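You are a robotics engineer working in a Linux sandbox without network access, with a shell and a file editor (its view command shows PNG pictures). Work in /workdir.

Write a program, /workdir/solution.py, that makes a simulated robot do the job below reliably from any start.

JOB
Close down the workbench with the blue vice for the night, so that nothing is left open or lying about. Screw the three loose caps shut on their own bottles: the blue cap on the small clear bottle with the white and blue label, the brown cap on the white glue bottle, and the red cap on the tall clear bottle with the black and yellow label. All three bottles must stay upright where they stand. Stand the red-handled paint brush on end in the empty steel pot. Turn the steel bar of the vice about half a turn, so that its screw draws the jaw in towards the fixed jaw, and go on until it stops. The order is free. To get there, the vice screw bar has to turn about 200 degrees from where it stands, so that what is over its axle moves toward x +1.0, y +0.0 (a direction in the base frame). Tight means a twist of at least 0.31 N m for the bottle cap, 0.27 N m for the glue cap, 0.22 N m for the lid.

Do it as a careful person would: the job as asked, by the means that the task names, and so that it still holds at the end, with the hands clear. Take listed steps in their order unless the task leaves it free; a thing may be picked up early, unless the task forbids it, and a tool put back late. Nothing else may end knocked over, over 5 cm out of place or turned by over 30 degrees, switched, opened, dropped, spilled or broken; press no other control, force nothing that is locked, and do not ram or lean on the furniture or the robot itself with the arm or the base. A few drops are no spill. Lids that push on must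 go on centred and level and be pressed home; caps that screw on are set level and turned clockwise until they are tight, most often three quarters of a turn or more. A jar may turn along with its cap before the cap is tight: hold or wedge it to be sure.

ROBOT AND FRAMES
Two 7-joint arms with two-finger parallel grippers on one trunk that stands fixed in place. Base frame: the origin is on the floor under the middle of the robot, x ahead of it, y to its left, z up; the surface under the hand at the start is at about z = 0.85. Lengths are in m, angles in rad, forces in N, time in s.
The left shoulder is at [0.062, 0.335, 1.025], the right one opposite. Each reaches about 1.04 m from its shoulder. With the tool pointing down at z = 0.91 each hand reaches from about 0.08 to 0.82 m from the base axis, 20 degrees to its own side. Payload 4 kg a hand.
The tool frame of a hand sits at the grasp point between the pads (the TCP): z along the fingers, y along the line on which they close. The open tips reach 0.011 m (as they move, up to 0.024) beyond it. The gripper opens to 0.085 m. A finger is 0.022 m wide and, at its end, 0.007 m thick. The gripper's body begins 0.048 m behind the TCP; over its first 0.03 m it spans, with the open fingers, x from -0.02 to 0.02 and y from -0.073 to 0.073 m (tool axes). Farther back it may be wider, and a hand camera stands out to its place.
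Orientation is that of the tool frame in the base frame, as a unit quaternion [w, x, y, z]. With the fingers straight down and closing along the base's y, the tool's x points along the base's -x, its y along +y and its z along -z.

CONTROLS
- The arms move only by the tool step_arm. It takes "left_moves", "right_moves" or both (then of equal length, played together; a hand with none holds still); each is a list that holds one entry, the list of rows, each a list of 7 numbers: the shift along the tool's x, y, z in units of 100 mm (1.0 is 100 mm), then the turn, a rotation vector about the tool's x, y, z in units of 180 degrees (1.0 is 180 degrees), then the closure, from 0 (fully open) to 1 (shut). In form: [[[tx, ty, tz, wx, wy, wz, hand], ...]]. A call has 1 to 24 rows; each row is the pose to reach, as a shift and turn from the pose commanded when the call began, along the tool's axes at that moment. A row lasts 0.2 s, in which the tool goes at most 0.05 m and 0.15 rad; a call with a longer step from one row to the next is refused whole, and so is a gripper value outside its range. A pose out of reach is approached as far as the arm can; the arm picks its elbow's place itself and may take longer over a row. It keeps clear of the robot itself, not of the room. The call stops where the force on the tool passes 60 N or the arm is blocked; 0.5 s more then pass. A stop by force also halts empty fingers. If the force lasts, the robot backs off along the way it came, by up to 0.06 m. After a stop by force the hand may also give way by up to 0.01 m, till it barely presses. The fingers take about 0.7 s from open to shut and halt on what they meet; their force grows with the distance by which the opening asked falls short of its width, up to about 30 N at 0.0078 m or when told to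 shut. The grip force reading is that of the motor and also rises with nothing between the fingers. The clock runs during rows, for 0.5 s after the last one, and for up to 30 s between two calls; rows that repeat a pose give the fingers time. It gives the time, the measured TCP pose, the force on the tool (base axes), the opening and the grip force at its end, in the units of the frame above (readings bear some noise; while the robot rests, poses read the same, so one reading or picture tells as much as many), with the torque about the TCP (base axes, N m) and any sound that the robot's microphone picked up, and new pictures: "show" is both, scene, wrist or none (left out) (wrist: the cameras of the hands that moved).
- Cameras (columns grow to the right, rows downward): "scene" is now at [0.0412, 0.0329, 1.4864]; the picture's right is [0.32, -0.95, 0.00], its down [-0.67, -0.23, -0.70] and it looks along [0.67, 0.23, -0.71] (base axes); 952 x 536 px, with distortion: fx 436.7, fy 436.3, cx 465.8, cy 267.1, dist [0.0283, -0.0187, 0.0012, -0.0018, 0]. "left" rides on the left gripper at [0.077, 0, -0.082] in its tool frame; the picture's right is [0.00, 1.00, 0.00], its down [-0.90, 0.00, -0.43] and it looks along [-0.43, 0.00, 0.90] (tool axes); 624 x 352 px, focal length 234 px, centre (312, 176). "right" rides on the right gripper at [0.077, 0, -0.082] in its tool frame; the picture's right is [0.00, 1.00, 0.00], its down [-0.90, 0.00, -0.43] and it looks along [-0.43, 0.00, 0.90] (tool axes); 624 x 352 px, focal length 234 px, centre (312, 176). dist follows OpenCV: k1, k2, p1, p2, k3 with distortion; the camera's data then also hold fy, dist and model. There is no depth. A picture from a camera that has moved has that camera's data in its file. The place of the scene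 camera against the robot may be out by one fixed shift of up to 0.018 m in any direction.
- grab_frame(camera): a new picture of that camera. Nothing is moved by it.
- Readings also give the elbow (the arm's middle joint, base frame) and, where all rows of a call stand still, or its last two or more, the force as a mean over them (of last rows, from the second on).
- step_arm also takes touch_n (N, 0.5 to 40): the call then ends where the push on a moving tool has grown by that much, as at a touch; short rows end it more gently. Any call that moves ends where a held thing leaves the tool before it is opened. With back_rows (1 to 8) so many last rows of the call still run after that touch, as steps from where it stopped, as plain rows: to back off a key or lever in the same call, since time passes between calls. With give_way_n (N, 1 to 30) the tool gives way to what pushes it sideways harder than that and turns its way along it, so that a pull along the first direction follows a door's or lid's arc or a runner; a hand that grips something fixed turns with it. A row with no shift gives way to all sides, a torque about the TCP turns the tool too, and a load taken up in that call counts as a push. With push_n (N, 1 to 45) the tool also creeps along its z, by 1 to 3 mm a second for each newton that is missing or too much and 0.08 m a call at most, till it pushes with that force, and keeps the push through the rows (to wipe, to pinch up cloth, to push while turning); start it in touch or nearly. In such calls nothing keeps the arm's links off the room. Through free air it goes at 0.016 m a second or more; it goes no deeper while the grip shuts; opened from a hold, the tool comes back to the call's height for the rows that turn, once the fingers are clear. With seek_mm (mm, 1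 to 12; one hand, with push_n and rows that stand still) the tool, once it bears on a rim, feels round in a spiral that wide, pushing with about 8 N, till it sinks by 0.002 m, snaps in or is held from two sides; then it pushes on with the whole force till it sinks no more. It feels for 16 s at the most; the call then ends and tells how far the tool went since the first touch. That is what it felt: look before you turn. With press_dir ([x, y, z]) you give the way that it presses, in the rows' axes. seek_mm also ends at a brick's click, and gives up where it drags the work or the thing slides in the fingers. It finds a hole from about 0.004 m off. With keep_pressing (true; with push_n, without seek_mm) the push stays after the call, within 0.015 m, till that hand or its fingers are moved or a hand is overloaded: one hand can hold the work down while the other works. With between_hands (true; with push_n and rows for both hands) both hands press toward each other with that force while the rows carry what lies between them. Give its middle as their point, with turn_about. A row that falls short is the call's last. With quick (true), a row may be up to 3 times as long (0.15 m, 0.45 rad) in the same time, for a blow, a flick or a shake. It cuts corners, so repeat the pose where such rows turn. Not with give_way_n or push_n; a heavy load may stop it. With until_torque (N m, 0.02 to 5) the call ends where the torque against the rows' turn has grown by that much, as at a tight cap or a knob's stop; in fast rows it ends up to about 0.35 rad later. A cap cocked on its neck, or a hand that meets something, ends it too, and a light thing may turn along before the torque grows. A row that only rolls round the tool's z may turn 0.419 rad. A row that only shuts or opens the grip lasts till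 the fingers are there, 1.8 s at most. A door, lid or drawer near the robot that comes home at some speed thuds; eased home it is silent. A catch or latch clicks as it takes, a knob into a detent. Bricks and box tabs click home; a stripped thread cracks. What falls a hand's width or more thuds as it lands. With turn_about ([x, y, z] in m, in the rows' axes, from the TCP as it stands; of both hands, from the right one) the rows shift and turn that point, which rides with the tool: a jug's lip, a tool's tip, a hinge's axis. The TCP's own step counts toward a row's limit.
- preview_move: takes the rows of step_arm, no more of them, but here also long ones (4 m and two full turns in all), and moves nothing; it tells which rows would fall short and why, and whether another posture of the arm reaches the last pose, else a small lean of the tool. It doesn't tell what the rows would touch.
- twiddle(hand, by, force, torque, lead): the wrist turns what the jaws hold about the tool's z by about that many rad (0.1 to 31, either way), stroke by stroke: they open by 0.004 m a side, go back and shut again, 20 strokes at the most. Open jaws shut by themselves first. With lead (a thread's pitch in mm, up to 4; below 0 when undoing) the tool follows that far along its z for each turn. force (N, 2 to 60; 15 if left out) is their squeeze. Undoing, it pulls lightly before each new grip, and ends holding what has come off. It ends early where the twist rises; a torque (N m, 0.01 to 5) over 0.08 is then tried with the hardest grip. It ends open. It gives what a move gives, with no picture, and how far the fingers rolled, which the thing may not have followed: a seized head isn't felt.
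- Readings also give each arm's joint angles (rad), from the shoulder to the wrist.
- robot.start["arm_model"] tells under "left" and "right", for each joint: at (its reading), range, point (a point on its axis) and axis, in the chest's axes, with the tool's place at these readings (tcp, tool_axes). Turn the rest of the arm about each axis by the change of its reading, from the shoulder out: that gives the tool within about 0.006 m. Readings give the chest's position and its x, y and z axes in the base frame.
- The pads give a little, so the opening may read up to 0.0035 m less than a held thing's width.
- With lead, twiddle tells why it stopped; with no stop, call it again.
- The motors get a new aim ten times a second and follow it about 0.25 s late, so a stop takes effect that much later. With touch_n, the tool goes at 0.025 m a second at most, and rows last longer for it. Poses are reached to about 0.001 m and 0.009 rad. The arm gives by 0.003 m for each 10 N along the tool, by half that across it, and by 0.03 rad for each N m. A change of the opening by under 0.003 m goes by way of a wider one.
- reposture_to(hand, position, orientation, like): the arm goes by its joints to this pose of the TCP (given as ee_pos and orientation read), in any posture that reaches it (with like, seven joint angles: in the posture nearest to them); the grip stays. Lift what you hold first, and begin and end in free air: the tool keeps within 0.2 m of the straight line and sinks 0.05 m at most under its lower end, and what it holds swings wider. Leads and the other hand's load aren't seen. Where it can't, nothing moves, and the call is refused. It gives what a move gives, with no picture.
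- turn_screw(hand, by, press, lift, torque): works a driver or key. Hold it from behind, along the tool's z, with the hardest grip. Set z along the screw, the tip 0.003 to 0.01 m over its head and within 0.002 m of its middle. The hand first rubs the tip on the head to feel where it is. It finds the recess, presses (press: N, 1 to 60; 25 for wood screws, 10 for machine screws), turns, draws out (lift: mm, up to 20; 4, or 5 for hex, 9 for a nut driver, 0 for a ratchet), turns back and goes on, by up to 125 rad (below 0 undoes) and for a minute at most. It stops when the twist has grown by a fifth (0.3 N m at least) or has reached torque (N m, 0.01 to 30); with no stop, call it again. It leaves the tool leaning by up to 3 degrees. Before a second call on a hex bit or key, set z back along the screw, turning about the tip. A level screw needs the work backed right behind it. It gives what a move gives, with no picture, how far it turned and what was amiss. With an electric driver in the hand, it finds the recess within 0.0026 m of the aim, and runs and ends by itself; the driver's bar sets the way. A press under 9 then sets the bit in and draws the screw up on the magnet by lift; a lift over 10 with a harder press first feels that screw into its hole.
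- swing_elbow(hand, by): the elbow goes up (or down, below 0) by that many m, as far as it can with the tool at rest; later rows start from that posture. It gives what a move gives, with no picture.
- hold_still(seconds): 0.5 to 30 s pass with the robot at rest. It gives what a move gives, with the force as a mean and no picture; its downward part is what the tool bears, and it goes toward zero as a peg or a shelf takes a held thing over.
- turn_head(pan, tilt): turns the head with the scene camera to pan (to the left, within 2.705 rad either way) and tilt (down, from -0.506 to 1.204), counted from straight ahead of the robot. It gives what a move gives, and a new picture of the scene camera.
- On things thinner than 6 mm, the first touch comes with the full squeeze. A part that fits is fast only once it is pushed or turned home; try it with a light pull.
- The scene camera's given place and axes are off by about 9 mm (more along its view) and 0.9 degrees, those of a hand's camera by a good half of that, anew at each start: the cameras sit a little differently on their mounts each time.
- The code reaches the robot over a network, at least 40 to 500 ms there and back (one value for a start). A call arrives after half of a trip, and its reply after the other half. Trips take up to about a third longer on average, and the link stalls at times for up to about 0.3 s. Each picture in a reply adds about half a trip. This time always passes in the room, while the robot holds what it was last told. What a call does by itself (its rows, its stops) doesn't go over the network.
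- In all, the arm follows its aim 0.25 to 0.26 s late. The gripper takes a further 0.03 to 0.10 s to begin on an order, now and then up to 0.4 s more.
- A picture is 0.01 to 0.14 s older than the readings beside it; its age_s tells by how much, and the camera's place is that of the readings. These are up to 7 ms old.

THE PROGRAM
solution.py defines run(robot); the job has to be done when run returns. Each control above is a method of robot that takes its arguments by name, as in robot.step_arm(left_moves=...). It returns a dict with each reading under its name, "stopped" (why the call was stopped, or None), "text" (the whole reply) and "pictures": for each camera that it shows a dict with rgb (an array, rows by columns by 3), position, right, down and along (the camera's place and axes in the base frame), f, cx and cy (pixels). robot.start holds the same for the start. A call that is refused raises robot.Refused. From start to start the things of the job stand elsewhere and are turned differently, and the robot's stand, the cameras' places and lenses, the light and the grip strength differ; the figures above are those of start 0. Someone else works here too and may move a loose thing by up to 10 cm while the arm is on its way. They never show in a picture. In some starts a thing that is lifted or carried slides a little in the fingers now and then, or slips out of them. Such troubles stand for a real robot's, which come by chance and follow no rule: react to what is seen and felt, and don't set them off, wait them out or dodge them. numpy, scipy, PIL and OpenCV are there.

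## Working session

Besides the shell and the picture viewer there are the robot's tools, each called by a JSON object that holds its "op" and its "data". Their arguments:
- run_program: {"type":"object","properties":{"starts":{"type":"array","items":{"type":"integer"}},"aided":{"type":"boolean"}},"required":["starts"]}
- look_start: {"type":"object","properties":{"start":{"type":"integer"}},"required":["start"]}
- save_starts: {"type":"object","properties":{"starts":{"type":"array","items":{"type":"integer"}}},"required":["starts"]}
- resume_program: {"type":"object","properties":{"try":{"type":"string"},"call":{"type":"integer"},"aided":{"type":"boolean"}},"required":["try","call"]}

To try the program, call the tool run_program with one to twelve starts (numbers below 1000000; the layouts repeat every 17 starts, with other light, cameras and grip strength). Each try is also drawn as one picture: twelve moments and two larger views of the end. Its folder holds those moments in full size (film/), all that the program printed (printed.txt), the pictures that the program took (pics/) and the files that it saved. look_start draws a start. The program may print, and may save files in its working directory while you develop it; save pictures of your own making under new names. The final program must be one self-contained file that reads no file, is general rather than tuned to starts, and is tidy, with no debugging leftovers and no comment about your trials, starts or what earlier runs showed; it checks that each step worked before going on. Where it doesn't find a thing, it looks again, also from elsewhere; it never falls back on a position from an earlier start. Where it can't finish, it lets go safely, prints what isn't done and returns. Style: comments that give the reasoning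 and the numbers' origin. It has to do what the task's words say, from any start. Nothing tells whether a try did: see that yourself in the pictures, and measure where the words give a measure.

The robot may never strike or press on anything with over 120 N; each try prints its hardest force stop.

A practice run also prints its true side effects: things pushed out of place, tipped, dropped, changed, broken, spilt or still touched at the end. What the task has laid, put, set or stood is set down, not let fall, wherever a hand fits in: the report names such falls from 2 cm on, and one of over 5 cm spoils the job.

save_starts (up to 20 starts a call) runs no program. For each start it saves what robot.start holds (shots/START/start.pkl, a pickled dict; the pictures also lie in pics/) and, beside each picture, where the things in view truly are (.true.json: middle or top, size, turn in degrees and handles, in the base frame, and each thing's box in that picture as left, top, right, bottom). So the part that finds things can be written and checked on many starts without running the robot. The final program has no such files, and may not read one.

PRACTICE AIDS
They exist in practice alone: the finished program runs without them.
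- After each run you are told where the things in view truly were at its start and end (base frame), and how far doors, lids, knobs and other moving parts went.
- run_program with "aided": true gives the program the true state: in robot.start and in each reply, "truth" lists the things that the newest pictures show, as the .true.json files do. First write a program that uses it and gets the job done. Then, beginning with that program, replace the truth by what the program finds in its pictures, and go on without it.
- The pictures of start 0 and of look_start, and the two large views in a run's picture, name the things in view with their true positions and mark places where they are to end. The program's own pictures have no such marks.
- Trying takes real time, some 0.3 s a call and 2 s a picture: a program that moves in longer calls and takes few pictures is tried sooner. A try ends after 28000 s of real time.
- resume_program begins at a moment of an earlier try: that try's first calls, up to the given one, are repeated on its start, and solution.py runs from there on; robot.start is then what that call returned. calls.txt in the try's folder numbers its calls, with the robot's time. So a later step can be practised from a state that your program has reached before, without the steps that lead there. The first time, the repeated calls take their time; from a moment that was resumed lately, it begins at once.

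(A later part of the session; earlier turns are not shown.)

```bash
cd /workdir/dev; cat plan.py
```

```text
from itertools import product
from types import SimpleNamespace as Plan
from scipy.sparse.csgraph import dijkstra
from room import *

# ------------------------------------------------------------------ planning

LEAST_GAP = 0.004  # of the ball model, which is itself a few mm fatter than the robot
STROKE_STEP = np.radians(10)
CAP_PLAY = 0.018  # the fingers open this much wider than a cap
CAP_LEANS = np.radians([0, 15, 28, 38, 47, 56, 65])  # any flatter and the hand lies on the bench at a pick
PAD_INSET = 0.009  # a cap's axis crosses the pads this far behind their tips
FETCH_RANGE = 0.92  # from a shoulder; farther out the hand lies too flat to pick things off the bench


class Options:
    """Candidates, as named arrays with one row each."""

    def __init__(self, **columns):
        self.__dict__.update(columns)

    def __len__(self):
        return len(next(iter(vars(self).values())))

    def __getitem__(self, rows):
        return Options(**{name: column[rows] for name, column in vars(self).items()})

    def times(self, **choices):
        """Every candidate combined with every choice."""
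        out = self
        for name, values in choices.items():
            count = len(out) if vars(out) else 1
            out = out[np.repeat(np.arange(count), len(values))]
            setattr(out, name, np.tile(values, count))
        return out


def bearings(chain, xy, step=STROKE_STEP):
    """Headings all round, starting with the one from the shoulder, which reaches farthest."""
    offset = xy[:2] - chain.shoulder[:2]
    return np.arctan2(offset[1], offset[0]) + np.arange(0, 2 * np.pi - 1e-6, step)


def postures(chain, room, options, hand, touch=(), other=None):
    """Gives candidate poses (p, rot) the joints (q) that reach them and their clearance (gap)."""
    reach = np.linalg.norm(options.p - chain.hand * options.rot[:, :, 2] - chain.shoulder, axis=-1)
    options = options[(reach < chain.upper + chain.fore + 0.002) & (reach > 0.24)]
    options = options[room.gap(carry(hand, options.p, options.rot), touch, len(hand) - HAND_BALLS) > LEAST_GAP]
    options = options.times(swivel=(0.0, -0.45, 0.45, -0.9, 0.9), flip=(False, True))
    options.q, met = chain.inverse(options.p, options.rot, options.swivel, options.flip)
    options = options[met & roomy(chain, options.q)]
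    options.gap = room.arm_gap(chain, options.q, hand, touch, other)
    return options[options.gap > LEAST_GAP]


def roomy(chain, q):
    """Off the joints' ends, so that small corrections stay possible; the elbow may straighten."""
    margin = np.minimum(q - chain.limit[:, 0], chain.limit[:, 1] - q)
    return (margin > (0.15, 0.1, 0.15, 0.05, 0.15, 0.08, 0.15)).all(-1)


def follow(chain, q, p, rot):
    """Where a short straight move from q ends: step_arm also takes the least joint motion."""
    end, met = chain.settle(q, p, rot, rounds=4)
    return end, met & roomy(chain, end) & (np.abs(end - q).max(-1) < 0.6)


def extend(chain, room, options, poses, hand, touch=(), other=None, ignore=()):
    """Follows each candidate through more poses, drops those that fail, and sets their last joints."""
    options.end, met = options.q, np.ones(len(options), bool)
    for p, rot in poses:
        options.end, ok = follow(chain, options.end, p, rot)
        options.gap = np.minimum(options.gap, room.arm_gap(chain, options.end, hand, touch, other, ignore))
        met &= ok
    return options[met & (options.gap > LEAST_GAP)]


def travel(a, b):
    """Seconds for a joint move: 1.1 s and 3 s for each rad of the joint that turns most."""
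    return 1.1 + 3.0 * np.abs(a - b).max(-1)


def exposure(chain, room, a, b):
    """What speaks against carrying a load from a to b: a long way, a high one, and one from which it would be lost.

    What falls may bounce about as far as it was high, over the bench's edge or out of both arms' reach.
    A way of 0.3 m, 0.2 m up and well inland, counts 0.5.
    """
    p = chain.forward(a[..., None, :] + np.linspace(0, 1, 9)[:, None] * (b - a)[..., None, :])[0]
    out = np.linalg.norm(np.abs(p[..., :2]) - np.abs(chain.shoulder[:2]), axis=-1)
    height = np.maximum(p[..., 2] - BENCH_Z, 0.02)
    risk = height * (1 + 3 * np.clip(1 - np.minimum(room.inland(p), FETCH_RANGE - out) / height, 0, 1))
    return 8 * (np.linalg.norm(np.diff(p, axis=-2), axis=-1) * risk[..., 1:]).sum(-1)


def safety(gap):
    """What a clearance is worth: things are known to about 2 mm, so the first centimetre counts most."""
    return 3.0 * (1 - np.exp(-np.maximum(gap, 0) / 0.009))


def dislike(options, arm):
    """What speaks against postures: a low elbow, a long way there, and being like one that led to trouble."""
    q = vars(options).get("end", options.q)
    near = sum(np.exp(-np.sum((q - shunned) ** 2, -1) / 0.2) for shunned in arm.shunned)
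    return 0.25 * np.abs(options.swivel) + 0.04 * travel(q, arm.q) + near


def merit(options, arm):
    return safety(options.gap) - dislike(options, arm)


def safest(arm, room, options):
    """The best candidate to take a load to. The likeliest few are judged by the real way there, round the things."""
    worth, real = merit(options, arm), {}
    for k in np.argsort(exposure(arm.chain, room, arm.q, options.end) - worth):
        if len(real) < 5 and all(np.abs(options.end[k] - options.end[other]).max() > 0.3 for other in real):
            way = Way(arm.chain, room, arm.q, options.end[k], arm.hand, arm.other.balls, len(arm.shunned)).find()
            cost = np.inf if way is None else exposure(arm.chain, room, np.vstack([arm.q, way[:-1]]), way).sum()
            real[k] = worth[k] - cost
    return options[max(real, key=real.get)]


def cap_pose(cap, rim, rot, lean, up=Z):
    """TCP position for gripping a cap, given the middle of its rim.

    lean counts from the cap's own axis: over 90 degrees the fingers come from its open end. The pads'
    foremost corner stays 2 mm short of the end that they point to.
    """
    height = 0.002 + 0.011 * np.sin(lean) + PAD_INSET * np.abs(np.cos(lean))
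    point = rim + np.multiply.outer(np.where(lean < np.pi / 2, height, cap.height - height), up)
    return point - rot[..., 2] * (tip_reach(2 * cap.radius) - PAD_INSET)


def backed(p, rot, share=1.0):
    """Towards the pose from which the hand's camera sees, past the finger tips, what they will reach."""
    return p + share * (0.025 * Z - 0.06 * rot[..., 2]), rot


def waiting(p, rot, share=1.0):
    """The same for a hand with a cap: if its camera is on top it also stands off level, or the cap hides the bottle."""
    return backed(p - share * 0.11 * (rot[..., 2, :1] > 0) * rot[..., 2] * (1, 1, 0), rot, share)


def pick_options(arm, room, name, leans, other=None, plain=False):
    """Grips on a loose cap; the fingers close along a level line, which leaves no choice if it lies on its side.

    A plain grip takes no notice of how the cap lies. That gets it out of a tight place, but no further.
    """
    cap, (rim, axes) = CAPS[name], room.cap_frame(name, plain)
    yaws = bearings(arm.chain, rim, 1.5 * STROKE_STEP) if plain or room.stands(name) else [0.0]
    options = Options().times(yaw=yaws, lean=leans, roll=(0.0, np.pi), plain=[plain])
    options = options[(options.lean > 0) | (options.roll == 0)]
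    options.rot = axes @ attitude(options.yaw, options.lean, options.roll)
    options.p = cap_pose(cap, rim, options.rot, options.lean, axes[:, 2])
    hand, touch = hand_balls(2 * cap.radius + CAP_PLAY), (name, "bench")
    options = postures(arm.chain, room, options, hand, touch, other)
    way = [backed(options.p, options.rot, share) for share in (0.33, 0.67, 1.0)]
    return extend(arm.chain, room, options, way, hand, touch, other)


def plan_lay(arm, room, name, pick, onward=None):
    """A free spot and a pose for laying down a cap that was taken with pick.

    A cap that is held from its open end can only be laid on its side. One that is not upright must be fit
    for a quarter turn where it is laid, an upright one for the grip that the plan onward wants, if there is one.
    """
    def grips(arm, room, like, plain=False):
        options = pick_options(arm, room, name, [like.lean], arm.other.parked, plain)
        options = options[(options.roll == like.roll) & (options.gap > 0.01)]
        return options[np.argsort(exposure(arm.chain, room, pick.end, options.end) - merit(options, arm))]

    lies = [UPRIGHT] if pick.lean < np.pi / 2 else about(Z, np.arange(12) * np.pi / 6) @ ON_SIDE
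    for spot, lie in product(free_spots(room, name)[:25], lies):
        lays = grips(arm, room.changed(name, spot, lie), pick, pick.plain)
        for k in np.sort(np.unique(lays.yaw, return_index=True)[1])[:8 if pick.plain else 1]:
            laid = about(Z, lays.yaw[k] - pick.yaw) @ room.lie[name] if pick.plain else lie
            after = room.changed(name, spot, laid)
            if laid[2, 2] < 0.5:
                fit = plan_move([arm, arm.other], after, name)
            else:
                fit = not onward or len(grips(onward.turner, after, onward.turn))
            if fit:
                return Plan(place=spot, lie=laid, pose=lays[k])
    return None


def plan_move(arms, room, name, onward=None, plain=False):
    """The easiest grip with which a cap can be laid down elsewhere, a quarter turn nearer to upright if it is not.

    The hand does that turn by picking with about 45 degrees of lean, and laying with as much the other way.
    """
    best = 0.0 if plain else max(np.arccos(room.lie[name][2, 2]) - np.pi / 4, 0.0)
    leans, found, failed = np.pi - CAP_LEANS[2:] if best > np.pi / 2 else CAP_LEANS, [], set()
    for arm in arms:
        picks = pick_options(arm, room, name, leans, arm.other.parked, plain)
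        found += [(worth, arm, picks[k]) for k, worth in enumerate(merit(picks, arm) - np.abs(picks.lean - best))]
    for _, arm, pick in sorted(found, key=lambda entry: -entry[0]):
        if (arm, pick.lean, pick.roll) not in failed and plan_lay(arm, room, name, pick, onward):
            return Plan(arm=arm, pick=pick)
        failed.add((arm, pick.lean, pick.roll))
    return None


def hold_pose(bottle, xy, rot, height, inset):
    point = np.append(xy[:2], BENCH_Z) + np.multiply.outer(height, Z)
    return point - rot[..., 2] * np.asarray(tip_reach(2 * bottle.radius) - inset)[..., None]


def hold_options(arm, room, name):
    """Grips round a bottle's body; the shallow one, with the pads' ends, is for the edge of reach."""
    bottle, xy = BOTTLES[name], room.at[name]
    options = Options().times(yaw=bearings(arm.chain, xy), lean=np.radians([55, 65, 76, 87]), roll=(0.0, np.pi),
                              height=bottle.holds, inset=(0.016, 0.007))
    options.rot = attitude(options.yaw, options.lean, options.roll)
    options.p = hold_pose(bottle, xy, options.rot, options.height, options.inset)
    hand = hand_balls(FULL_OPEN)
    options = postures(arm.chain, room, options, hand, (name,))
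    options.flaws = 0.6 * (options.inset < 0.01) + 0.3 * np.abs(wrap(options.yaw - bearings(arm.chain, xy)[0]))
    options = options[np.argsort(options.flaws - merit(options, arm))[:1500]]
    back = (0.01, 0.035, 0.06, bottle.radius + 0.05)
    way = [(options.p - d * options.rot[:, :, 2], options.rot) for d in back]
    options = extend(arm.chain, room, options, way, hand, (name,))
    options.merit = merit(options, arm) - options.flaws
    return options[np.argsort(-options.merit)]


def turn_options(arm, room, name, leans):
    """Grips on a bottle's cap, each with its joints (path) and clearance (gaps) along a clockwise stroke."""
    bottle, xy = BOTTLES[name], room.at[name]
    cap = CAPS[bottle.cap]
    rim = np.append(xy, BENCH_Z + bottle.top - cap.sink)
    options = Options().times(yaw=bearings(arm.chain, xy), lean=leans, roll=(0.0, np.pi))
    options = options[(options.lean > 0) | (options.roll == 0)]
    options.rot = attitude(options.yaw, options.lean, options.roll)
    options.p = cap_pose(cap, rim, options.rot, options.lean)
    hand = hand_balls(2 * cap.radius + CAP_PLAY)
    options = postures(arm.chain, room, options, hand, (name,))
    over = options.p + (cap.sink + 0.005) * Z
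    way = [(over, options.rot)] + [waiting(over, options.rot, share) for share in (0.3, 0.65, 1.0)]
    options = extend(arm.chain, room, options, way, hand, (name,))
    path, gaps = [options.q], [options.gap]
    for k in range(1, 11):
        rot = attitude(options.yaw - k * STROKE_STEP, options.lean, options.roll)
        q, ok = follow(arm.chain, path[-1], cap_pose(cap, rim, rot, options.lean), rot)
        ok &= (q[:, 3] > 0.25) & (np.abs(q - path[-1]).max(-1) < 0.45)  # not near a singular posture
        gaps.append(np.minimum(gaps[-1], np.where(ok, room.arm_gap(arm.chain, q, hand, (name,)), -1)))
        path.append(q)
    options.path, options.gaps = np.stack(path, 1), np.stack(gaps, 1)
    return options


# Worth of a stroke of 0, 10, ... 100 degrees: a cap needs about 270 in all.
STROKE_WORTH = np.array([-4.0, -2.0, -0.9, -0.2, 0.3, 0.65, 0.9, 1.05, 1.15, 1.22, 1.27])


def plan_bottle(arms, room, name, fetch=False, turner=None, grip=None):
    """The best pair of grips on a bottle: one hand holds its body, the other works its cap.

    With fetch the cap must also be picked off the bench at the same lean. grip is the pick with which
    the turner holds it already.
    """
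    bottle, found = BOTTLES[name], []
    hand, open_hand = hand_balls(2 * CAPS[bottle.cap].radius + CAP_PLAY), hand_balls(FULL_OPEN)
    for turner in [turner] if turner else arms:
        holder = arms[arms[0] is turner]
        turns = turn_options(turner, room, name, CAP_LEANS if grip is None else [grip.lean])
        turns = turns if grip is None else turns[turns.roll == grip.roll]
        turns.worth = -0.5 * turns.lean - dislike(turns, turner)
        if fetch and len(turns):
            picks = pick_options(turner, room, bottle.cap, np.unique(turns.lean))
            alike = (turns.lean[:, None] == picks.lean) & (turns.roll[:, None] == picks.roll)
            ease = safety(picks.gap) - 0.04 * travel(turns.q[:, None], picks.q)
            turns.worth += np.where(alike, ease, -np.inf).max(1, initial=-np.inf)
            turns = turns[np.isfinite(turns.worth)]
        if not len(turns):
            continue
        turns = turns[np.argsort(-(safety(turns.gaps) + STROKE_WORTH).max(1) - turns.worth)[:160]]
        balls = arm_balls(turner.chain, np.concatenate([turns.end[:, None], turns.path], 1), hand)
        holds = hold_options(holder, room, name)
        # One posture for each pose is enough, or the list would be the same few poses over again.
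        poses = np.column_stack([holds.yaw, holds.lean, holds.roll, holds.height])
        holds = holds[np.sort(np.unique(poses, axis=0, return_index=True)[1])]
        rank = np.arange(len(holds))
        for k in rank[(rank < 15) | (rank % (len(holds) // 45 + 1) == 0)]:
            hold = holds[k]
            apart = between(balls, arm_balls(holder.chain, hold.q, open_hand))
< truncated lines 287-340 >
...s middle, and how wide it is there: the thick part
# of the handle, its waist, and the ferrule.
BRUSH_GRIPS = np.array([(-0.052, 0.0215), (-0.028, 0.018), (0.025, 0.036)])


def brush_load(tip, along):
    """Balls for a held brush, from its bristles' end and its direction."""
    sizes = ((0.012, 0.019), (0.034, 0.019), (0.056, 0.019), (0.08, 0.011), (0.1, 0.01), (0.12, 0.011), (0.145, 0.011))
    return np.array([(*tip - back * along, radius) for back, radius in sizes])


def brush_opening(grip, skew):
    """Pads 22 mm wide need more room when they stand askew; 22 mm more are play."""
    return BRUSH_GRIPS[grip, 1] / np.cos(skew) + 0.022 * np.abs(np.tan(skew)) + 0.022


def brush_pose(place, grip, skew, lean, roll):
    """The tool on a brush that lies at place (x, y, yaw), the pads' lowest corner 2 mm over the bench."""
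    rot = attitude(place[2] + skew, lean, roll)
    along = about(Z, place[2] + skew)[..., 0]
    tips = np.append(place[:2], BENCH_Z) + np.multiply.outer(BRUSH_GRIPS[grip, 0], about(Z, place[2])[:, 0])
    tips = tips + 0.009 * np.sin(lean)[..., None] * along + (0.002 + 0.011 * np.abs(np.sin(lean)))[..., None] * Z
    return tips - rot[..., 2] * tip_reach(BRUSH_GRIPS[grip, 1])[..., None], rot


def brush_grasp(pick):
    """The brush's frame in tool axes, as a pick ought to leave it."""
    p, rot = brush_pose(np.zeros(3), pick.grip, 0.0, pick.lean, pick.roll)
    return (BENCH_Z * Z - p) @ rot, rot.T


def bristles(origin, axes):
    """The bristles' end and the brush's direction, from its frame."""
    return origin + axes @ (BRUSH_HALF, 0, 0.006), axes[:, 0]


def pot_options(arm, room, tip, along, other=None):
    """Poses in which a brush held like that stands bristles down on the pot's floor."""
    xy = room.at["pot"]
    options = Options().times(yaw=bearings(arm.chain, xy, 1.5 * STROKE_STEP))
    level = unit(Z - along * along[2])  # the part of the tool's z that ends up level
    options.rot = about(Z, options.yaw) @ np.array([level, np.cross(-along, level), -along])
    options.p = np.append(xy, BENCH_Z + 0.003) - options.rot @ tip
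    hand = hand_balls(0.05)
    options = postures(arm.chain, room, options, hand, other=other)
    way = [(options.p - back * options.rot[:, :, 2], options.rot) for back in (0.035, 0.07)]
    options = extend(arm.chain, room, options, way, hand, other=other)
    way = [(options.p + rise * Z, options.rot) for rise in (0.03, 0.06, 0.09, POT_HEIGHT + 0.035)]
    return extend(arm.chain, room, options, way, hand, other=other)


def brush_options(arm, room, grip, skew, leans):
    place, touch = room.at["brush"], ("brush", "bench")
    hand = hand_balls(brush_opening(grip, skew))
    options = Options().times(grip=[grip], skew=[skew], lean=leans, roll=(0.0, np.pi))
    options.p, options.rot = brush_pose(place, options.grip, options.skew, options.lean, options.roll)
    options = postures(arm.chain, room, options, hand, touch)
    way = [backed(options.p, options.rot, share) for share in (0.4, 0.8, 1.2)]
    return extend(arm.chain, room, options, way, hand, touch)


def plan_brush(arms, room):
    """The best grip on the lying brush, and whether the hand can take it to the pot like that (direct).

    Where the brush lies across the edge of reach, the pads come askew and turn it as they shut.
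    """
    best, onward = None, {}
    origin, axes = room.frame("brush")
    for arm, grip, skew in product(arms, range(len(BRUSH_GRIPS)), (0.0, -0.3, 0.3, -0.55, 0.55)):
        pivot = origin + axes @ (BRUSH_GRIPS[grip, 0], 0, 0.008)
        swept = np.array([brush_load(pivot + (BRUSH_HALF - BRUSH_GRIPS[grip, 0]) * along, along)
                          for along in about(Z, np.linspace(0.4, 1, 4) * skew) @ axes[:, 0]])
        if skew and room.gap(swept, ignore=("brush", "bench")).min() < 0:
            continue
        picks = brush_options(arm, room, grip, skew, np.radians([-45, -30, -15, 0, 12, 24, 36, 48]))
        for k, worth in enumerate(merit(picks, arm)):
            pick = picks[k]
            key = (arm, grip, pick.lean, pick.roll)
            if key not in onward:
                onward[key] = pot_options(arm, room, *bristles(*brush_grasp(pick)))
            stands = onward[key]
            # Upright pads hold more of the thin handle; with roll pi the camera ends on top and sees the pot.
            worth += 0.5 * (pick.roll > 0) - 0.6 * abs(pick.lean - 0.25) - 2.5 * abs(skew) - 0.3 * grip
            carrying = 0.08 * travel(pick.end, stands.end) + exposure(arm.chain, room, pick.end, stands.end)
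            worth += (safety(stands.gap) - carrying).max(initial=-3.0)
            if best is None or worth > best.worth:
                best = Plan(worth=worth, arm=arm, pick=pick, direct=len(stands) > 0)
    return best


def plan_lay_brush(arm, room, pick):
    """The easiest free spot for laying down the brush, turned so that it can be taken to the pot from there."""
    found = []
    for spot, yaw in product(free_spots(room, "brush")[:12], room.at["vice"][2] + np.arange(8) * np.pi / 4):
        after = room.changed("brush", [*spot, yaw])
        lying = brush_load(*bristles(*after.frame("brush")))
        if after.gap(lying, ignore=("brush", "bench")) < 0.015 or after.inland(lying[:, :3]).min() < 0.03:
            continue
        lays = brush_options(arm, after, pick.grip, 0.0, [pick.lean])
        lays = lays[(lays.roll == pick.roll) & (lays.gap > 0.01)]
        if len(lays):
            found.append(((merit(lays, arm) - exposure(arm.chain, room, arm.q, lays.end)).max(), after, lays))
    for _, after, lays in sorted(found, key=lambda entry: -entry[0]):
        onward = plan_brush([arm, arm.other], after)
        if onward and onward.direct and onward.pick.skew == 0:
            return Plan(place=after.at["brush"], pose=safest(arm, room, lays))
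    return None


def drag_pose(room, along, rot):
    """TCP position that sets the lowest edge of the shut finger tips on the lying brush, which is 11 mm thick."""
    origin, axes = room.frame("brush")
    top = origin + np.multiply.outer(along, axes[:, 0]) + 0.011 * Z
    return top - tip_reach(0.0) * rot[..., 2] + 0.011 * np.sign(rot[..., 2, :1]) * rot[..., 0]


def plan_drag(arms, room):
    """Where to press the shut finger tips on a brush that no grip fits, and which way to draw it so that one does."""
    place, hand, touch, found = room.at["brush"], hand_balls(0.0), ("brush", "bench"), []
    shifts = np.vstack([length * about(Z, np.arange(16) * np.pi / 8)[:, :, 0] for length in (0.05, 0.1, 0.16)])
    shares = np.linspace(0, 1, 7)[:, None]
    swept = carry(brush_load(*bristles(*room.frame("brush"))), shares * shifts[:, None], np.eye(3))
    gaps = room.gap(swept, ignore=(*touch, "clutter"))
    # It may touch something as it lies, but must not be drawn any further against it, nor to the bench's edge.
    clear = (gaps[:, 1:].min(1) > min(gaps[0, 0] - 0.001, 0.004)) & (room.inland(swept[:, -1, :, :3]).min(1) > 0.02)
    for arm in arms:
        options = Options().times(along=(-0.058, -0.02, 0.025, 0.055), yaw=bearings(arm.chain, place, 2 * STROKE_STEP),
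                                  lean=np.radians([12, 28, 44, 58, 70]), roll=(0.0, np.pi))
        options.rot = attitude(options.yaw, options.lean, options.roll)
        options.p = drag_pose(room, options.along, options.rot)
        options = postures(arm.chain, room, options, hand, touch, arm.other.parked)
        way = [backed(options.p, options.rot, share) for share in (0.33, 0.67, 1.0)]
        options = extend(arm.chain, room, options, way, hand, touch, arm.other.parked)
        options = options[np.argsort(-merit(options, arm))[:150]]
        for shift, gap in zip(shifts[clear], gaps[clear, -1]):
            drags = options[:]
            way = [(drags.p + share * shift, drags.rot) for share in shares[1:]]
            drags.over = drags.end
            drags = extend(arm.chain, room, drags, way + [backed(*way[-1], 0.5)], hand, touch, arm.other.parked)
            if len(drags):
                worth = merit(drags, arm) + 15 * min(gap, 0.08) - 3 * np.linalg.norm(shift)
                found.append(Plan(worth=worth.max(), arm=arm, pose=drags[worth.argmax()], shift=shift))
    found.sort(key=lambda plan: -plan.worth)
    return next((plan for plan in found[:16] if plan_brush(arms, room.changed("brush", place + plan.shift))), None)


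def free_spots(room, name):
    """Places for laying a thing aside, the emptiest first: behind the dog holes, and short of the scraps of plywood."""
    origin, axes = room.frame("vice")
    u, v = np.meshgrid(np.arange(-0.06, 0.345, 0.04), np.arange(0.165, 0.56, 0.04))
    points = origin + np.column_stack([u.ravel(), v.ravel(), np.full(u.size, 0.01)]) @ axes.T
    gaps = room.gap(np.column_stack([points, np.zeros(len(points))])[:, None], ignore=(name, "bench"))
    worth = np.minimum(gaps, 0.11) - 0.1 * np.linalg.norm(points[:, :2] - (0.45, 0.12), axis=1)
    return [points[k, :2] for k in np.argsort(-worth) if gaps[k] > 0.045]


CAMERA_SEAT = np.array([0.077, 0.0, -0.082])
GAZE = unit(np.array([-0.23, 0.0, 0.97]))  # in tool axes: up in the picture, where the fingers are not


def view_options(arm, room, target, distance, name):
    """Poses from which the hand's camera has a free view of a point, or of the named thing there."""
    options = Options().times(yaw=bearings(arm.chain, target, 2 * STROKE_STEP), lean=np.radians([25, 45, 65]),
                              distance=distance * np.array([1.0, 0.85, 1.2]))
    options.rot = attitude(options.yaw, options.lean)
    eye = target - options.distance[:, None] * (options.rot @ GAZE)
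    options.p = eye - options.rot @ CAMERA_SEAT
    share = np.linspace(0.1, 0.8, 12)[:, None]
    radii = np.tile(0.008 + 0.015 * share, (len(eye), 1, 1))
    line = np.concatenate([target + share * (eye - target)[:, None], radii], -1)
    free = np.minimum(room.gap(line, ignore=(name, "bench", "clutter")), between(line, arm.other.balls)) > 0
    options = postures(arm.chain, room, options[free], arm.hand, other=arm.other.balls)
    return options[options.gap > 0.02]


class Way:
    """Finds straight joint moves between two postures that touch nothing (two trees, grown to meet)."""

    def __init__(self, chain, room, start, goal, hand, other, seed=0):
        self.chain, self.room, self.hand, self.other = chain, room, hand, other
        self.ends = np.array([start, goal])
        self.end_gap = room.arm_gap(chain, self.ends, hand, other=other)
        self.rng, self.loaded = np.random.default_rng(seed), len(hand) > HAND_BALLS

    def free_share(self, a, b, want, over_bench):
        """How much of each leg from a to b is clear."""
        counts = (np.abs(b - a).max(-1) / max(want, 0.015)).astype(int) + 1
        leg = np.repeat(np.arange(len(a)), counts)
        share = (np.arange(len(leg)) + 1 - (np.cumsum(counts) - counts)[leg]) / counts[leg]
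        q = a[leg] + share[:, None] * (b - a)[leg]
        # Near its ends a way cannot be clearer than they are.
        away = np.abs(q[:, None] - self.ends).max(-1)
        need = np.minimum(want, (self.end_gap - 0.003 + 0.04 * away).min(-1))
        ok = self.room.arm_gap(self.chain, q, self.hand, other=self.other) > need
        if over_bench:
            ok &= (self.room.inland(self.chain.forward(q)[0]) > 0.03) | (away.min(-1) < 0.3)
        free = np.ones(len(a))
        np.minimum.at(free, leg[~ok], (share - 1 / counts[leg])[~ok])
        return free

    def grow(self, rounds, *demands):
        trees, parents = [[end] for end in self.ends], [[-1], [-1]]
        low, high = self.chain.limit.T + [[0.1], [-0.1]]
        for count in range(rounds):
            side = count % 2
            nodes, others = np.array(trees[side]), np.array(trees[1 - side])
            apart = np.linalg.norm(nodes[:, None] - others, axis=-1) * self.rng.uniform(1, 2, (len(nodes), len(others)))
            near, far = np.unravel_index(np.argsort(apart, axis=None)[:3], apart.shape)
            # Most ways out of a tight place lead up, or back along the hand; the rest is chance.
            roots = self.rng.integers(0, len(nodes), 14)
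            p, rot = self.chain.forward(nodes[roots[:6]])[:2]
            p = p + self.rng.uniform(0, 0.2, (6, 1)) * Z - self.rng.uniform(0, 0.08, (6, 1)) * rot[:, :, 2]
            lifted = self.chain.settle(nodes[roots[:6]], p, rot, rounds=3)[0]
            loose = nodes[roots[6:]] + self.rng.normal(0, 0.3, (8, 7)) + 0.15 * (self.ends[1 - side] - nodes[roots[6:]])
            roots = np.concatenate([near, roots])
            aims = np.vstack([others[far], np.clip(np.vstack([lifted, loose]), low, high)])
            free = self.free_share(nodes[roots], aims, *demands)
            for k, root in enumerate(roots):
                if k < len(near) and free[k] == 1:
                    halves = []
                    for tree, node in sorted([(side, root), (1 - side, far[k])]):
                        halves.append([])
                        while node >= 0:
                            halves[-1].append(trees[tree][node])
                            node = parents[tree][node]
                    return np.array(halves[0][::-1] + halves[1])
                step = (aims[k] - nodes[root]) * (1 if free[k] == 1 else 0.8 * free[k])
                if np.abs(step).max() > 0.05:
                    trees[side].append(nodes[root] + step)
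                    parents[side].append(root)
        return None

    def shorten(self, points, *demands):
        points = np.insert(points, range(1, len(points)), 0.5 * (points[1:] + points[:-1]), 0)
        cost = travel(points[:, None], points) + 0.3 * np.linalg.norm(points[:, None] - points, axis=-1)
        cost = np.triu(cost + (8 * exposure(self.chain, self.room, points[:, None], points) if self.loaded else 0))
        passed = np.eye(len(points), k=1, dtype=bool)
        while True:
            before = dijkstra(cost, indices=0, return_predecessors=True)[1]
            way = [len(points) - 1]
            while way[0]:
                way.insert(0, before[way[0]])
            a, b = np.array(way[:-1]), np.array(way[1:])
            a, b = a[~passed[a, b]], b[~passed[a, b]]
            if not len(a):
                return cost[way[:-1], way[1:]].sum(), points[way[1:]]
            passed[a, b] = self.free_share(points[a], points[b], *demands) == 1
            cost[a, b] *= passed[a, b]

    def find(self):
        """The postures to pass, or None. A load stays over the bench if it can, and gets the best of several ways."""
        ways, demands = [], [(0.03, True), (0.018, True)] * 2 * self.loaded
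        for k, demand in enumerate(demands + [(0.03, False), (0.018, False), (0.008, False)]):
            if ways and (k >= len(demands) or len(ways[0][1]) == 1):
                break
            points = self.grow(40, *demand)
            ways += [] if points is None else [self.shorten(points, *demand)]
        return min(ways, key=lambda way: way[0])[1] if ways else None
```

```bash
cd /workdir/dev; cat room.py; cat t_dr.py
```

```text
from collections import namedtuple
from copy import copy
from kin import *

# ------------------------------------------------------------------ what the things measure

BENCH_Z = 0.85
FULL_OPEN = 0.085

# Heights count from the bench. ring: height and radius of the coloured ring under the thread.
# holds: heights at which the body is straight. tight: the twist that the job asks for.
Bottle = namedtuple("Bottle", "cap radius shoulder top ring holds tight")
BOTTLES = {
    "tall bottle": Bottle("red cap", 0.038, 0.165, 0.243, (0.218, 0.016), (0.07, 0.10, 0.125, 0.142), 0.22),
    "small bottle": Bottle("blue cap", 0.029, 0.112, 0.148, (0.130, 0.0145), (0.045, 0.06, 0.078), 0.31),
    "glue bottle": Bottle("brown cap", 0.026, 0.098, 0.128, (0.110, 0.014), (0.04, 0.052, 0.066), 0.27),
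}
# sink: how far the cap drops over the neck before its thread catches.
Cap = namedtuple("Cap", "radius height sink")
CAPS = {
    "red cap": Cap(0.0175, 0.022, 0.015),
    "blue cap": Cap(0.015, 0.016, 0.010),
    "brown cap": Cap(0.015, 0.016, 0.010),
}
UPRIGHT, ON_SIDE = about(Y, [0, np.pi / 2])  # a cap's axes; z points to its closed end
END_OVER_END = about(X, np.pi)
POT_RADIUS, POT_HEIGHT = 0.030, 0.080
BRUSH_HALF = 0.077
TALLEST = 0.26  # the tall bottle with its cap, and a little more

# Everything round, as stacked cylinders (radius, top). A neck counts with its cap on.
OUTLINES = {"pot": [(POT_RADIUS, POT_HEIGHT)], "tin": [(0.055, 0.119)], "spray can": [(0.033, 0.202)]}
OUTLINES.update({name: [(cap.radius, cap.height)] for name, cap in CAPS.items()})
OUTLINES.update({name: [(b.radius, b.shoulder), (0.5 * b.radius + 0.011, 0.5 * (b.shoulder + b.ring[0])),
                        (CAPS[b.cap].radius, b.top + 0.007)] for name, b in BOTTLES.items()})

# The vice is bolted to the bench, so it carries the frame of the fixed furniture: the origin lies
# on the bench's level under the middle of the bar, u runs along the bench, v along the screw
# towards the wall. Boxes are (u from, u to, v from, v to, z from, z to).
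AXLE_Z, BAR_HALF = 0.046, 0.082
BENCH = (-0.13, 1.5, 0.071, 0.69, -0.85, 0.0)
VICE = [(-0.086, 0.086, 0.070, 0.199, 0.0, 0.016),  # foot
        (-0.078, 0.078, 0.160, 0.186, 0.0, 0.024),  # bolts
        (-0.039, 0.039, 0.072, 0.192, 0.0, 0.078),  # body
        (-0.039, 0.039, 0.072, 0.135, 0.0, 0.112),
        (-0.072, 0.072, 0.048, 0.104, 0.098, 0.126),  # jaws
        (-0.038, 0.038, 0.016, 0.072, 0.026, 0.085),  # slide
        (-0.038, 0.038, 0.030, 0.072, 0.085, 0.120)]
BAR = (-BAR_HALF, BAR_HALF, -0.016, 0.016, 0.0, 0.085)
SURROUNDINGS = [(-2.0, 2.0, 0.69, 2.0, -1.0, 2.0),  # wall
                (0.165, 2.0, 0.665, 2.0, 0.265, 0.70),  # tool board
                (0.29, 2.0, 0.61, 2.0, 0.42, 0.48),  # its hooks
                (0.1, 2.0, -2.0, -0.40, -1.0, 0.15)]  # the neighbouring bench
MAST = [(-0.04, 0.0, 0.05, 1.40), (0.0, 0.0, 2.0, 0.76)]  # the head's post, the robot's deck
HEAD = np.array([-0.01, 0.0, 1.48, 0.12])


def tip_reach(width):
    """How far the finger tips stand beyond the TCP: they swing on links 57.5 mm long."""
    return np.sqrt(0.0575 ** 2 - (0.037 - (FULL_OPEN - width) / 2) ** 2) - 0.033


FINGER_BALLS = 16


def hand_balls(width, load=()):
    """The hand as balls (x, y, z, radius) in tool axes: fingers, then the rest, then the load."""
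    half, tip = width / 2, tip_reach(width)
    knuckle, crank = tip - 0.047, -0.087 + 0.28 * (FULL_OPEN - width)
    finger = [(x, half + 0.004, tip - back, 0.006) for x in (-0.0055, 0.0055) for back in (0.0055, 0.017, 0.029)]
    finger += [(x, half + 0.009, knuckle, 0.012) for x in (-0.009, 0.009)]
    links = [(x, 0.5 * half + 0.011, 0.5 * knuckle - 0.039, 0.011) for x in (-0.01, 0.01)]
    links += [(0, half + 0.02, knuckle - 0.003, 0.014), (0, 0.06, crank, 0.016),
              (0, 0.5 * half + 0.04, 0.5 * (knuckle + crank), 0.015)]
    body = [(0, 0, -0.083, 0.026)] + [(0, 0, -z, 0.041) for z in (0.112, 0.15, 0.19, 0.23, 0.27)]
    body += [(0.081, y, -0.098, 0.025) for y in (-0.009, 0.009)] + [(0.05, 0, -0.115, 0.015)]
    body += [(0.066, y, -0.148, 0.026) for y in (-0.028, 0, 0.028)] + [(-0.035, y, -0.1, 0.026) for y in (-0.01, 0.01)]
    mirror = np.array([1, -1, 1, 1])
    return np.vstack([finger, finger * mirror, links, links * mirror, body, np.reshape(load, (-1, 4))])


HAND_BALLS = len(hand_balls(0.0))


def carry(balls, p, rot):
    """Balls given in tool axes, at a pose or a stack of poses."""
    centres = p[..., None, :] + balls[:, :3] @ np.swapaxes(rot, -1, -2)
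    return np.concatenate([centres, np.broadcast_to(balls[:, 3:], centres.shape[:-1] + (1,))], -1)


def arm_balls(chain, q, hand):
    """The hand's balls, then 7 for wrist and forearm, 9 for elbow and upper arm, 4 for the foot."""
    p, rot, points, axes = chain.forward(q)
    shoulder, elbow, wrist = points[..., 1, :], points[..., 3, :], points[..., 5, :]
    parts = [(wrist + s * axes[..., 5, :], 0.045) for s in (-0.024, 0.024)]
    parts += [(wrist + t * (elbow - wrist), r) for t, r in
              ((0.17, 0.048), (0.34, 0.046), (0.5, 0.05), (0.66, 0.052), (0.83, 0.055))]
    parts += [(elbow + s * axes[..., 3, :], 0.053) for s in (-0.028, 0.028)]
    parts += [(elbow + t * (shoulder - elbow), 0.055) for t in np.linspace(0.12, 0.88, 7)]
    parts += [(shoulder - drop * Z, 0.065) for drop in (0.0, 0.08, 0.16, 0.24)]
    links = np.stack([np.concatenate([c, np.full(c.shape[:-1] + (1,), r)], -1) for c, r in parts], -2)
    return np.concatenate([carry(hand, p, rot), links], -2).astype(np.float32)


def between(balls, others):
    """Least gap between each set of balls in a stack and one other set."""
    a, b = balls[..., :3], others[:, :3]
    square = (a * a).sum(-1)[..., None] + (b * b).sum(-1) - 2 * a @ b.T
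    return ((np.sqrt(np.maximum(square, 0)) - others[:, 3]).min(-1) - balls[..., 3]).min(-1)


def to_box(u, v, z, box):
    parts = [np.maximum(low - c, c - high) for c, low, high in zip((u, v, z), box[::2], box[1::2])]
    inside = np.minimum(np.maximum(np.maximum(parts[0], parts[1]), parts[2]), 0)
    return np.sqrt(sum(np.maximum(part, 0) ** 2 for part in parts)) + inside


def to_cylinder(x, y, z, cx, cy, radius, top):
    out, up = np.sqrt((x - cx) ** 2 + (y - cy) ** 2) - radius, z - top
    return np.sqrt(np.maximum(out, 0) ** 2 + np.maximum(up, 0) ** 2) + np.minimum(np.maximum(out, up), 0)


class Room:
    """Where the things were last seen, and how near a set of balls comes to them."""

    def __init__(self):
        self.at = {}  # name -> (x, y) of round things, (x, y, yaw) of the vice and the lying brush
        self.lie = dict.fromkeys(CAPS, UPRIGHT)
        self.turned = {}  # bottle with its cap on -> how far that has been turned since it was seated
        self.brush_in_pot = False
        self.unknown = True  # anything may stand anywhere on the bench

    def changed(self, name, place, lie=UPRIGHT):
        """The same room with one thing somewhere else."""
        room = copy(self)
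        room.at, room.lie = {**self.at, name: np.asarray(place)}, {**self.lie, name: lie}
        return room

    def stands(self, name):
        return abs(self.lie.get(name, UPRIGHT)[2, 2]) > 0.5

    def cap_frame(self, name, plain=False):
        """The middle of a loose cap's rim, and its axes; with plain, those of an upright cap in its place."""
        cap, axes = CAPS[name], UPRIGHT if plain else self.lie[name]
        height = cap.height / 2 if plain or self.stands(name) else cap.radius
        return np.append(self.at[name], BENCH_Z + height) - cap.height / 2 * axes[:, 2], axes

    def frame(self, name):
        x, y, yaw = self.at[name]
        return np.array([x, y, BENCH_Z]), about(Z, yaw)

    def local(self, points, name="vice"):
        origin, axes = self.frame(name)
        return np.moveaxis(((points - origin) @ axes).astype(np.float32), -1, 0)

    def inland(self, points):
        """How far points are from the bench's open edges; below zero they are over the floor."""
        u, v, _ = self.local(points)
        return np.minimum(u - BENCH[0], v - BENCH[2])

    def distances(self, centres):
        """Yields each thing's name and its distance from every centre."""
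        x, y, z = np.moveaxis(centres.astype(np.float32), -1, 0)
        for cylinder in MAST:
            yield "robot", to_cylinder(x, y, z, *cylinder)
        yield "robot", np.linalg.norm(centres - HEAD[:3].astype(np.float32), axis=-1) - HEAD[3]
        for name, place in self.at.items():
            outline = OUTLINES.get(name, [])
            if name in CAPS and not self.stands(name):
                outline = [(np.hypot(CAPS[name].radius, CAPS[name].height / 2), 2 * CAPS[name].radius)]
            if name == "pot" and self.brush_in_pot:
                outline = outline + [(0.06, 2 * BRUSH_HALF + 0.005)]  # it may lean any way
            for radius, top in outline:
                yield name, to_cylinder(x, y, z, float(place[0]), float(place[1]), radius, BENCH_Z + top)
        if "brush" in self.at:
            uvz = self.local(centres, "brush")
            yield "brush", to_box(*uvz, (0.0, BRUSH_HALF, -0.018, 0.018, 0, 0.012))
            yield "brush", to_box(*uvz, (-BRUSH_HALF, 0.0, -0.01, 0.01, 0, 0.011))
        if "vice" not in self.at:
            yield "clutter", z - (BENCH_Z + TALLEST)
            return
        uvz = self.local(centres)
        if self.unknown:
            yield "clutter", to_box(*uvz, (*BENCH[:5], TALLEST))
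        yield "bench", to_box(*uvz, BENCH)
        yield "bar", to_box(*uvz, BAR)
        for box in VICE + SURROUNDINGS:
            yield "fixed", to_box(*uvz, box)
        # Past the farthest thing of the job the bench holds small things, a cup of liquid among them.
        last = max(self.local(np.append(place[:2], 0))[0] for place in self.at.values())
        yield "clutter", to_box(*uvz, (max(float(last) + 0.06, 0.6), 2.0, BENCH[2], BENCH[3], 0.0, 0.075))

    def gap(self, balls, touch=(), loaded=0, ignore=()):
        """Least clearance of each set of balls; fingers and load may meet what touch names."""
        radius = balls[..., 3]
        least = np.full(radius.shape, np.inf, np.float32)
        # The rest of the hand comes close to what the fingers hold, but its place there is well known.
        allowance = np.full(radius.shape[-1], 0.006, np.float32)
        allowance[:FINGER_BALLS] = allowance[HAND_BALLS:HAND_BALLS + loaded] = 1.0
        for name, distance in self.distances(balls[..., :3]):
            if name not in ignore:
                np.minimum(least, distance + allowance if name in touch else distance, out=least)
        return (least - radius).min(-1)

    def arm_gap(self, chain, q, hand, touch=(), other=None, ignore=()):
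        balls = arm_balls(chain, q, hand)
        gap = self.gap(balls[..., :-4, :], touch, len(hand) - HAND_BALLS, ignore)
        own = np.linalg.norm(balls[..., :len(hand), None, :3] - balls[..., None, -11::2, :3], axis=-1)
        gap = np.minimum(gap, (own - balls[..., :len(hand), None, 3]).min((-1, -2)) - 0.075)
        # The controller keeps its own distance between the arms, so they get a centimetre more.
        return gap if other is None else np.minimum(gap, between(balls, other) - 0.01)
from t_carry import *
cases=[(8,1.02,-.11,1.4),(10,.82,.35,1.42),(14,.83,.16,4.79),(1,.95,.23,5.96),(1,.9,.17,4.95),(1,.93,.36,3.92),(5,.46,.12,3.1),(9,.84,-.08,5.22),(9,.74,-.08,4.43),(9,.78,-.05,.83),(11,.52,.16,1.),(4,1.046,.271,2.48)]
for L,*pl in cases:
    s=world(L); home(s)
    for c in CAPS: s.room.at.pop(c)
    s.room.at['brush']=np.array(pl); t=time.time()
    if plan_brush(s.arms,s.room): print(L,'pickable'); continue
    d=plan_drag(s.arms,s.room)
    print(L,pl,d and (d.arm.side,d.shift,d.pose.along,round(np.degrees(d.pose.lean)),round(d.pose.gap*1000)),'%.0fs'%(time.time()-t),flush=True)
```

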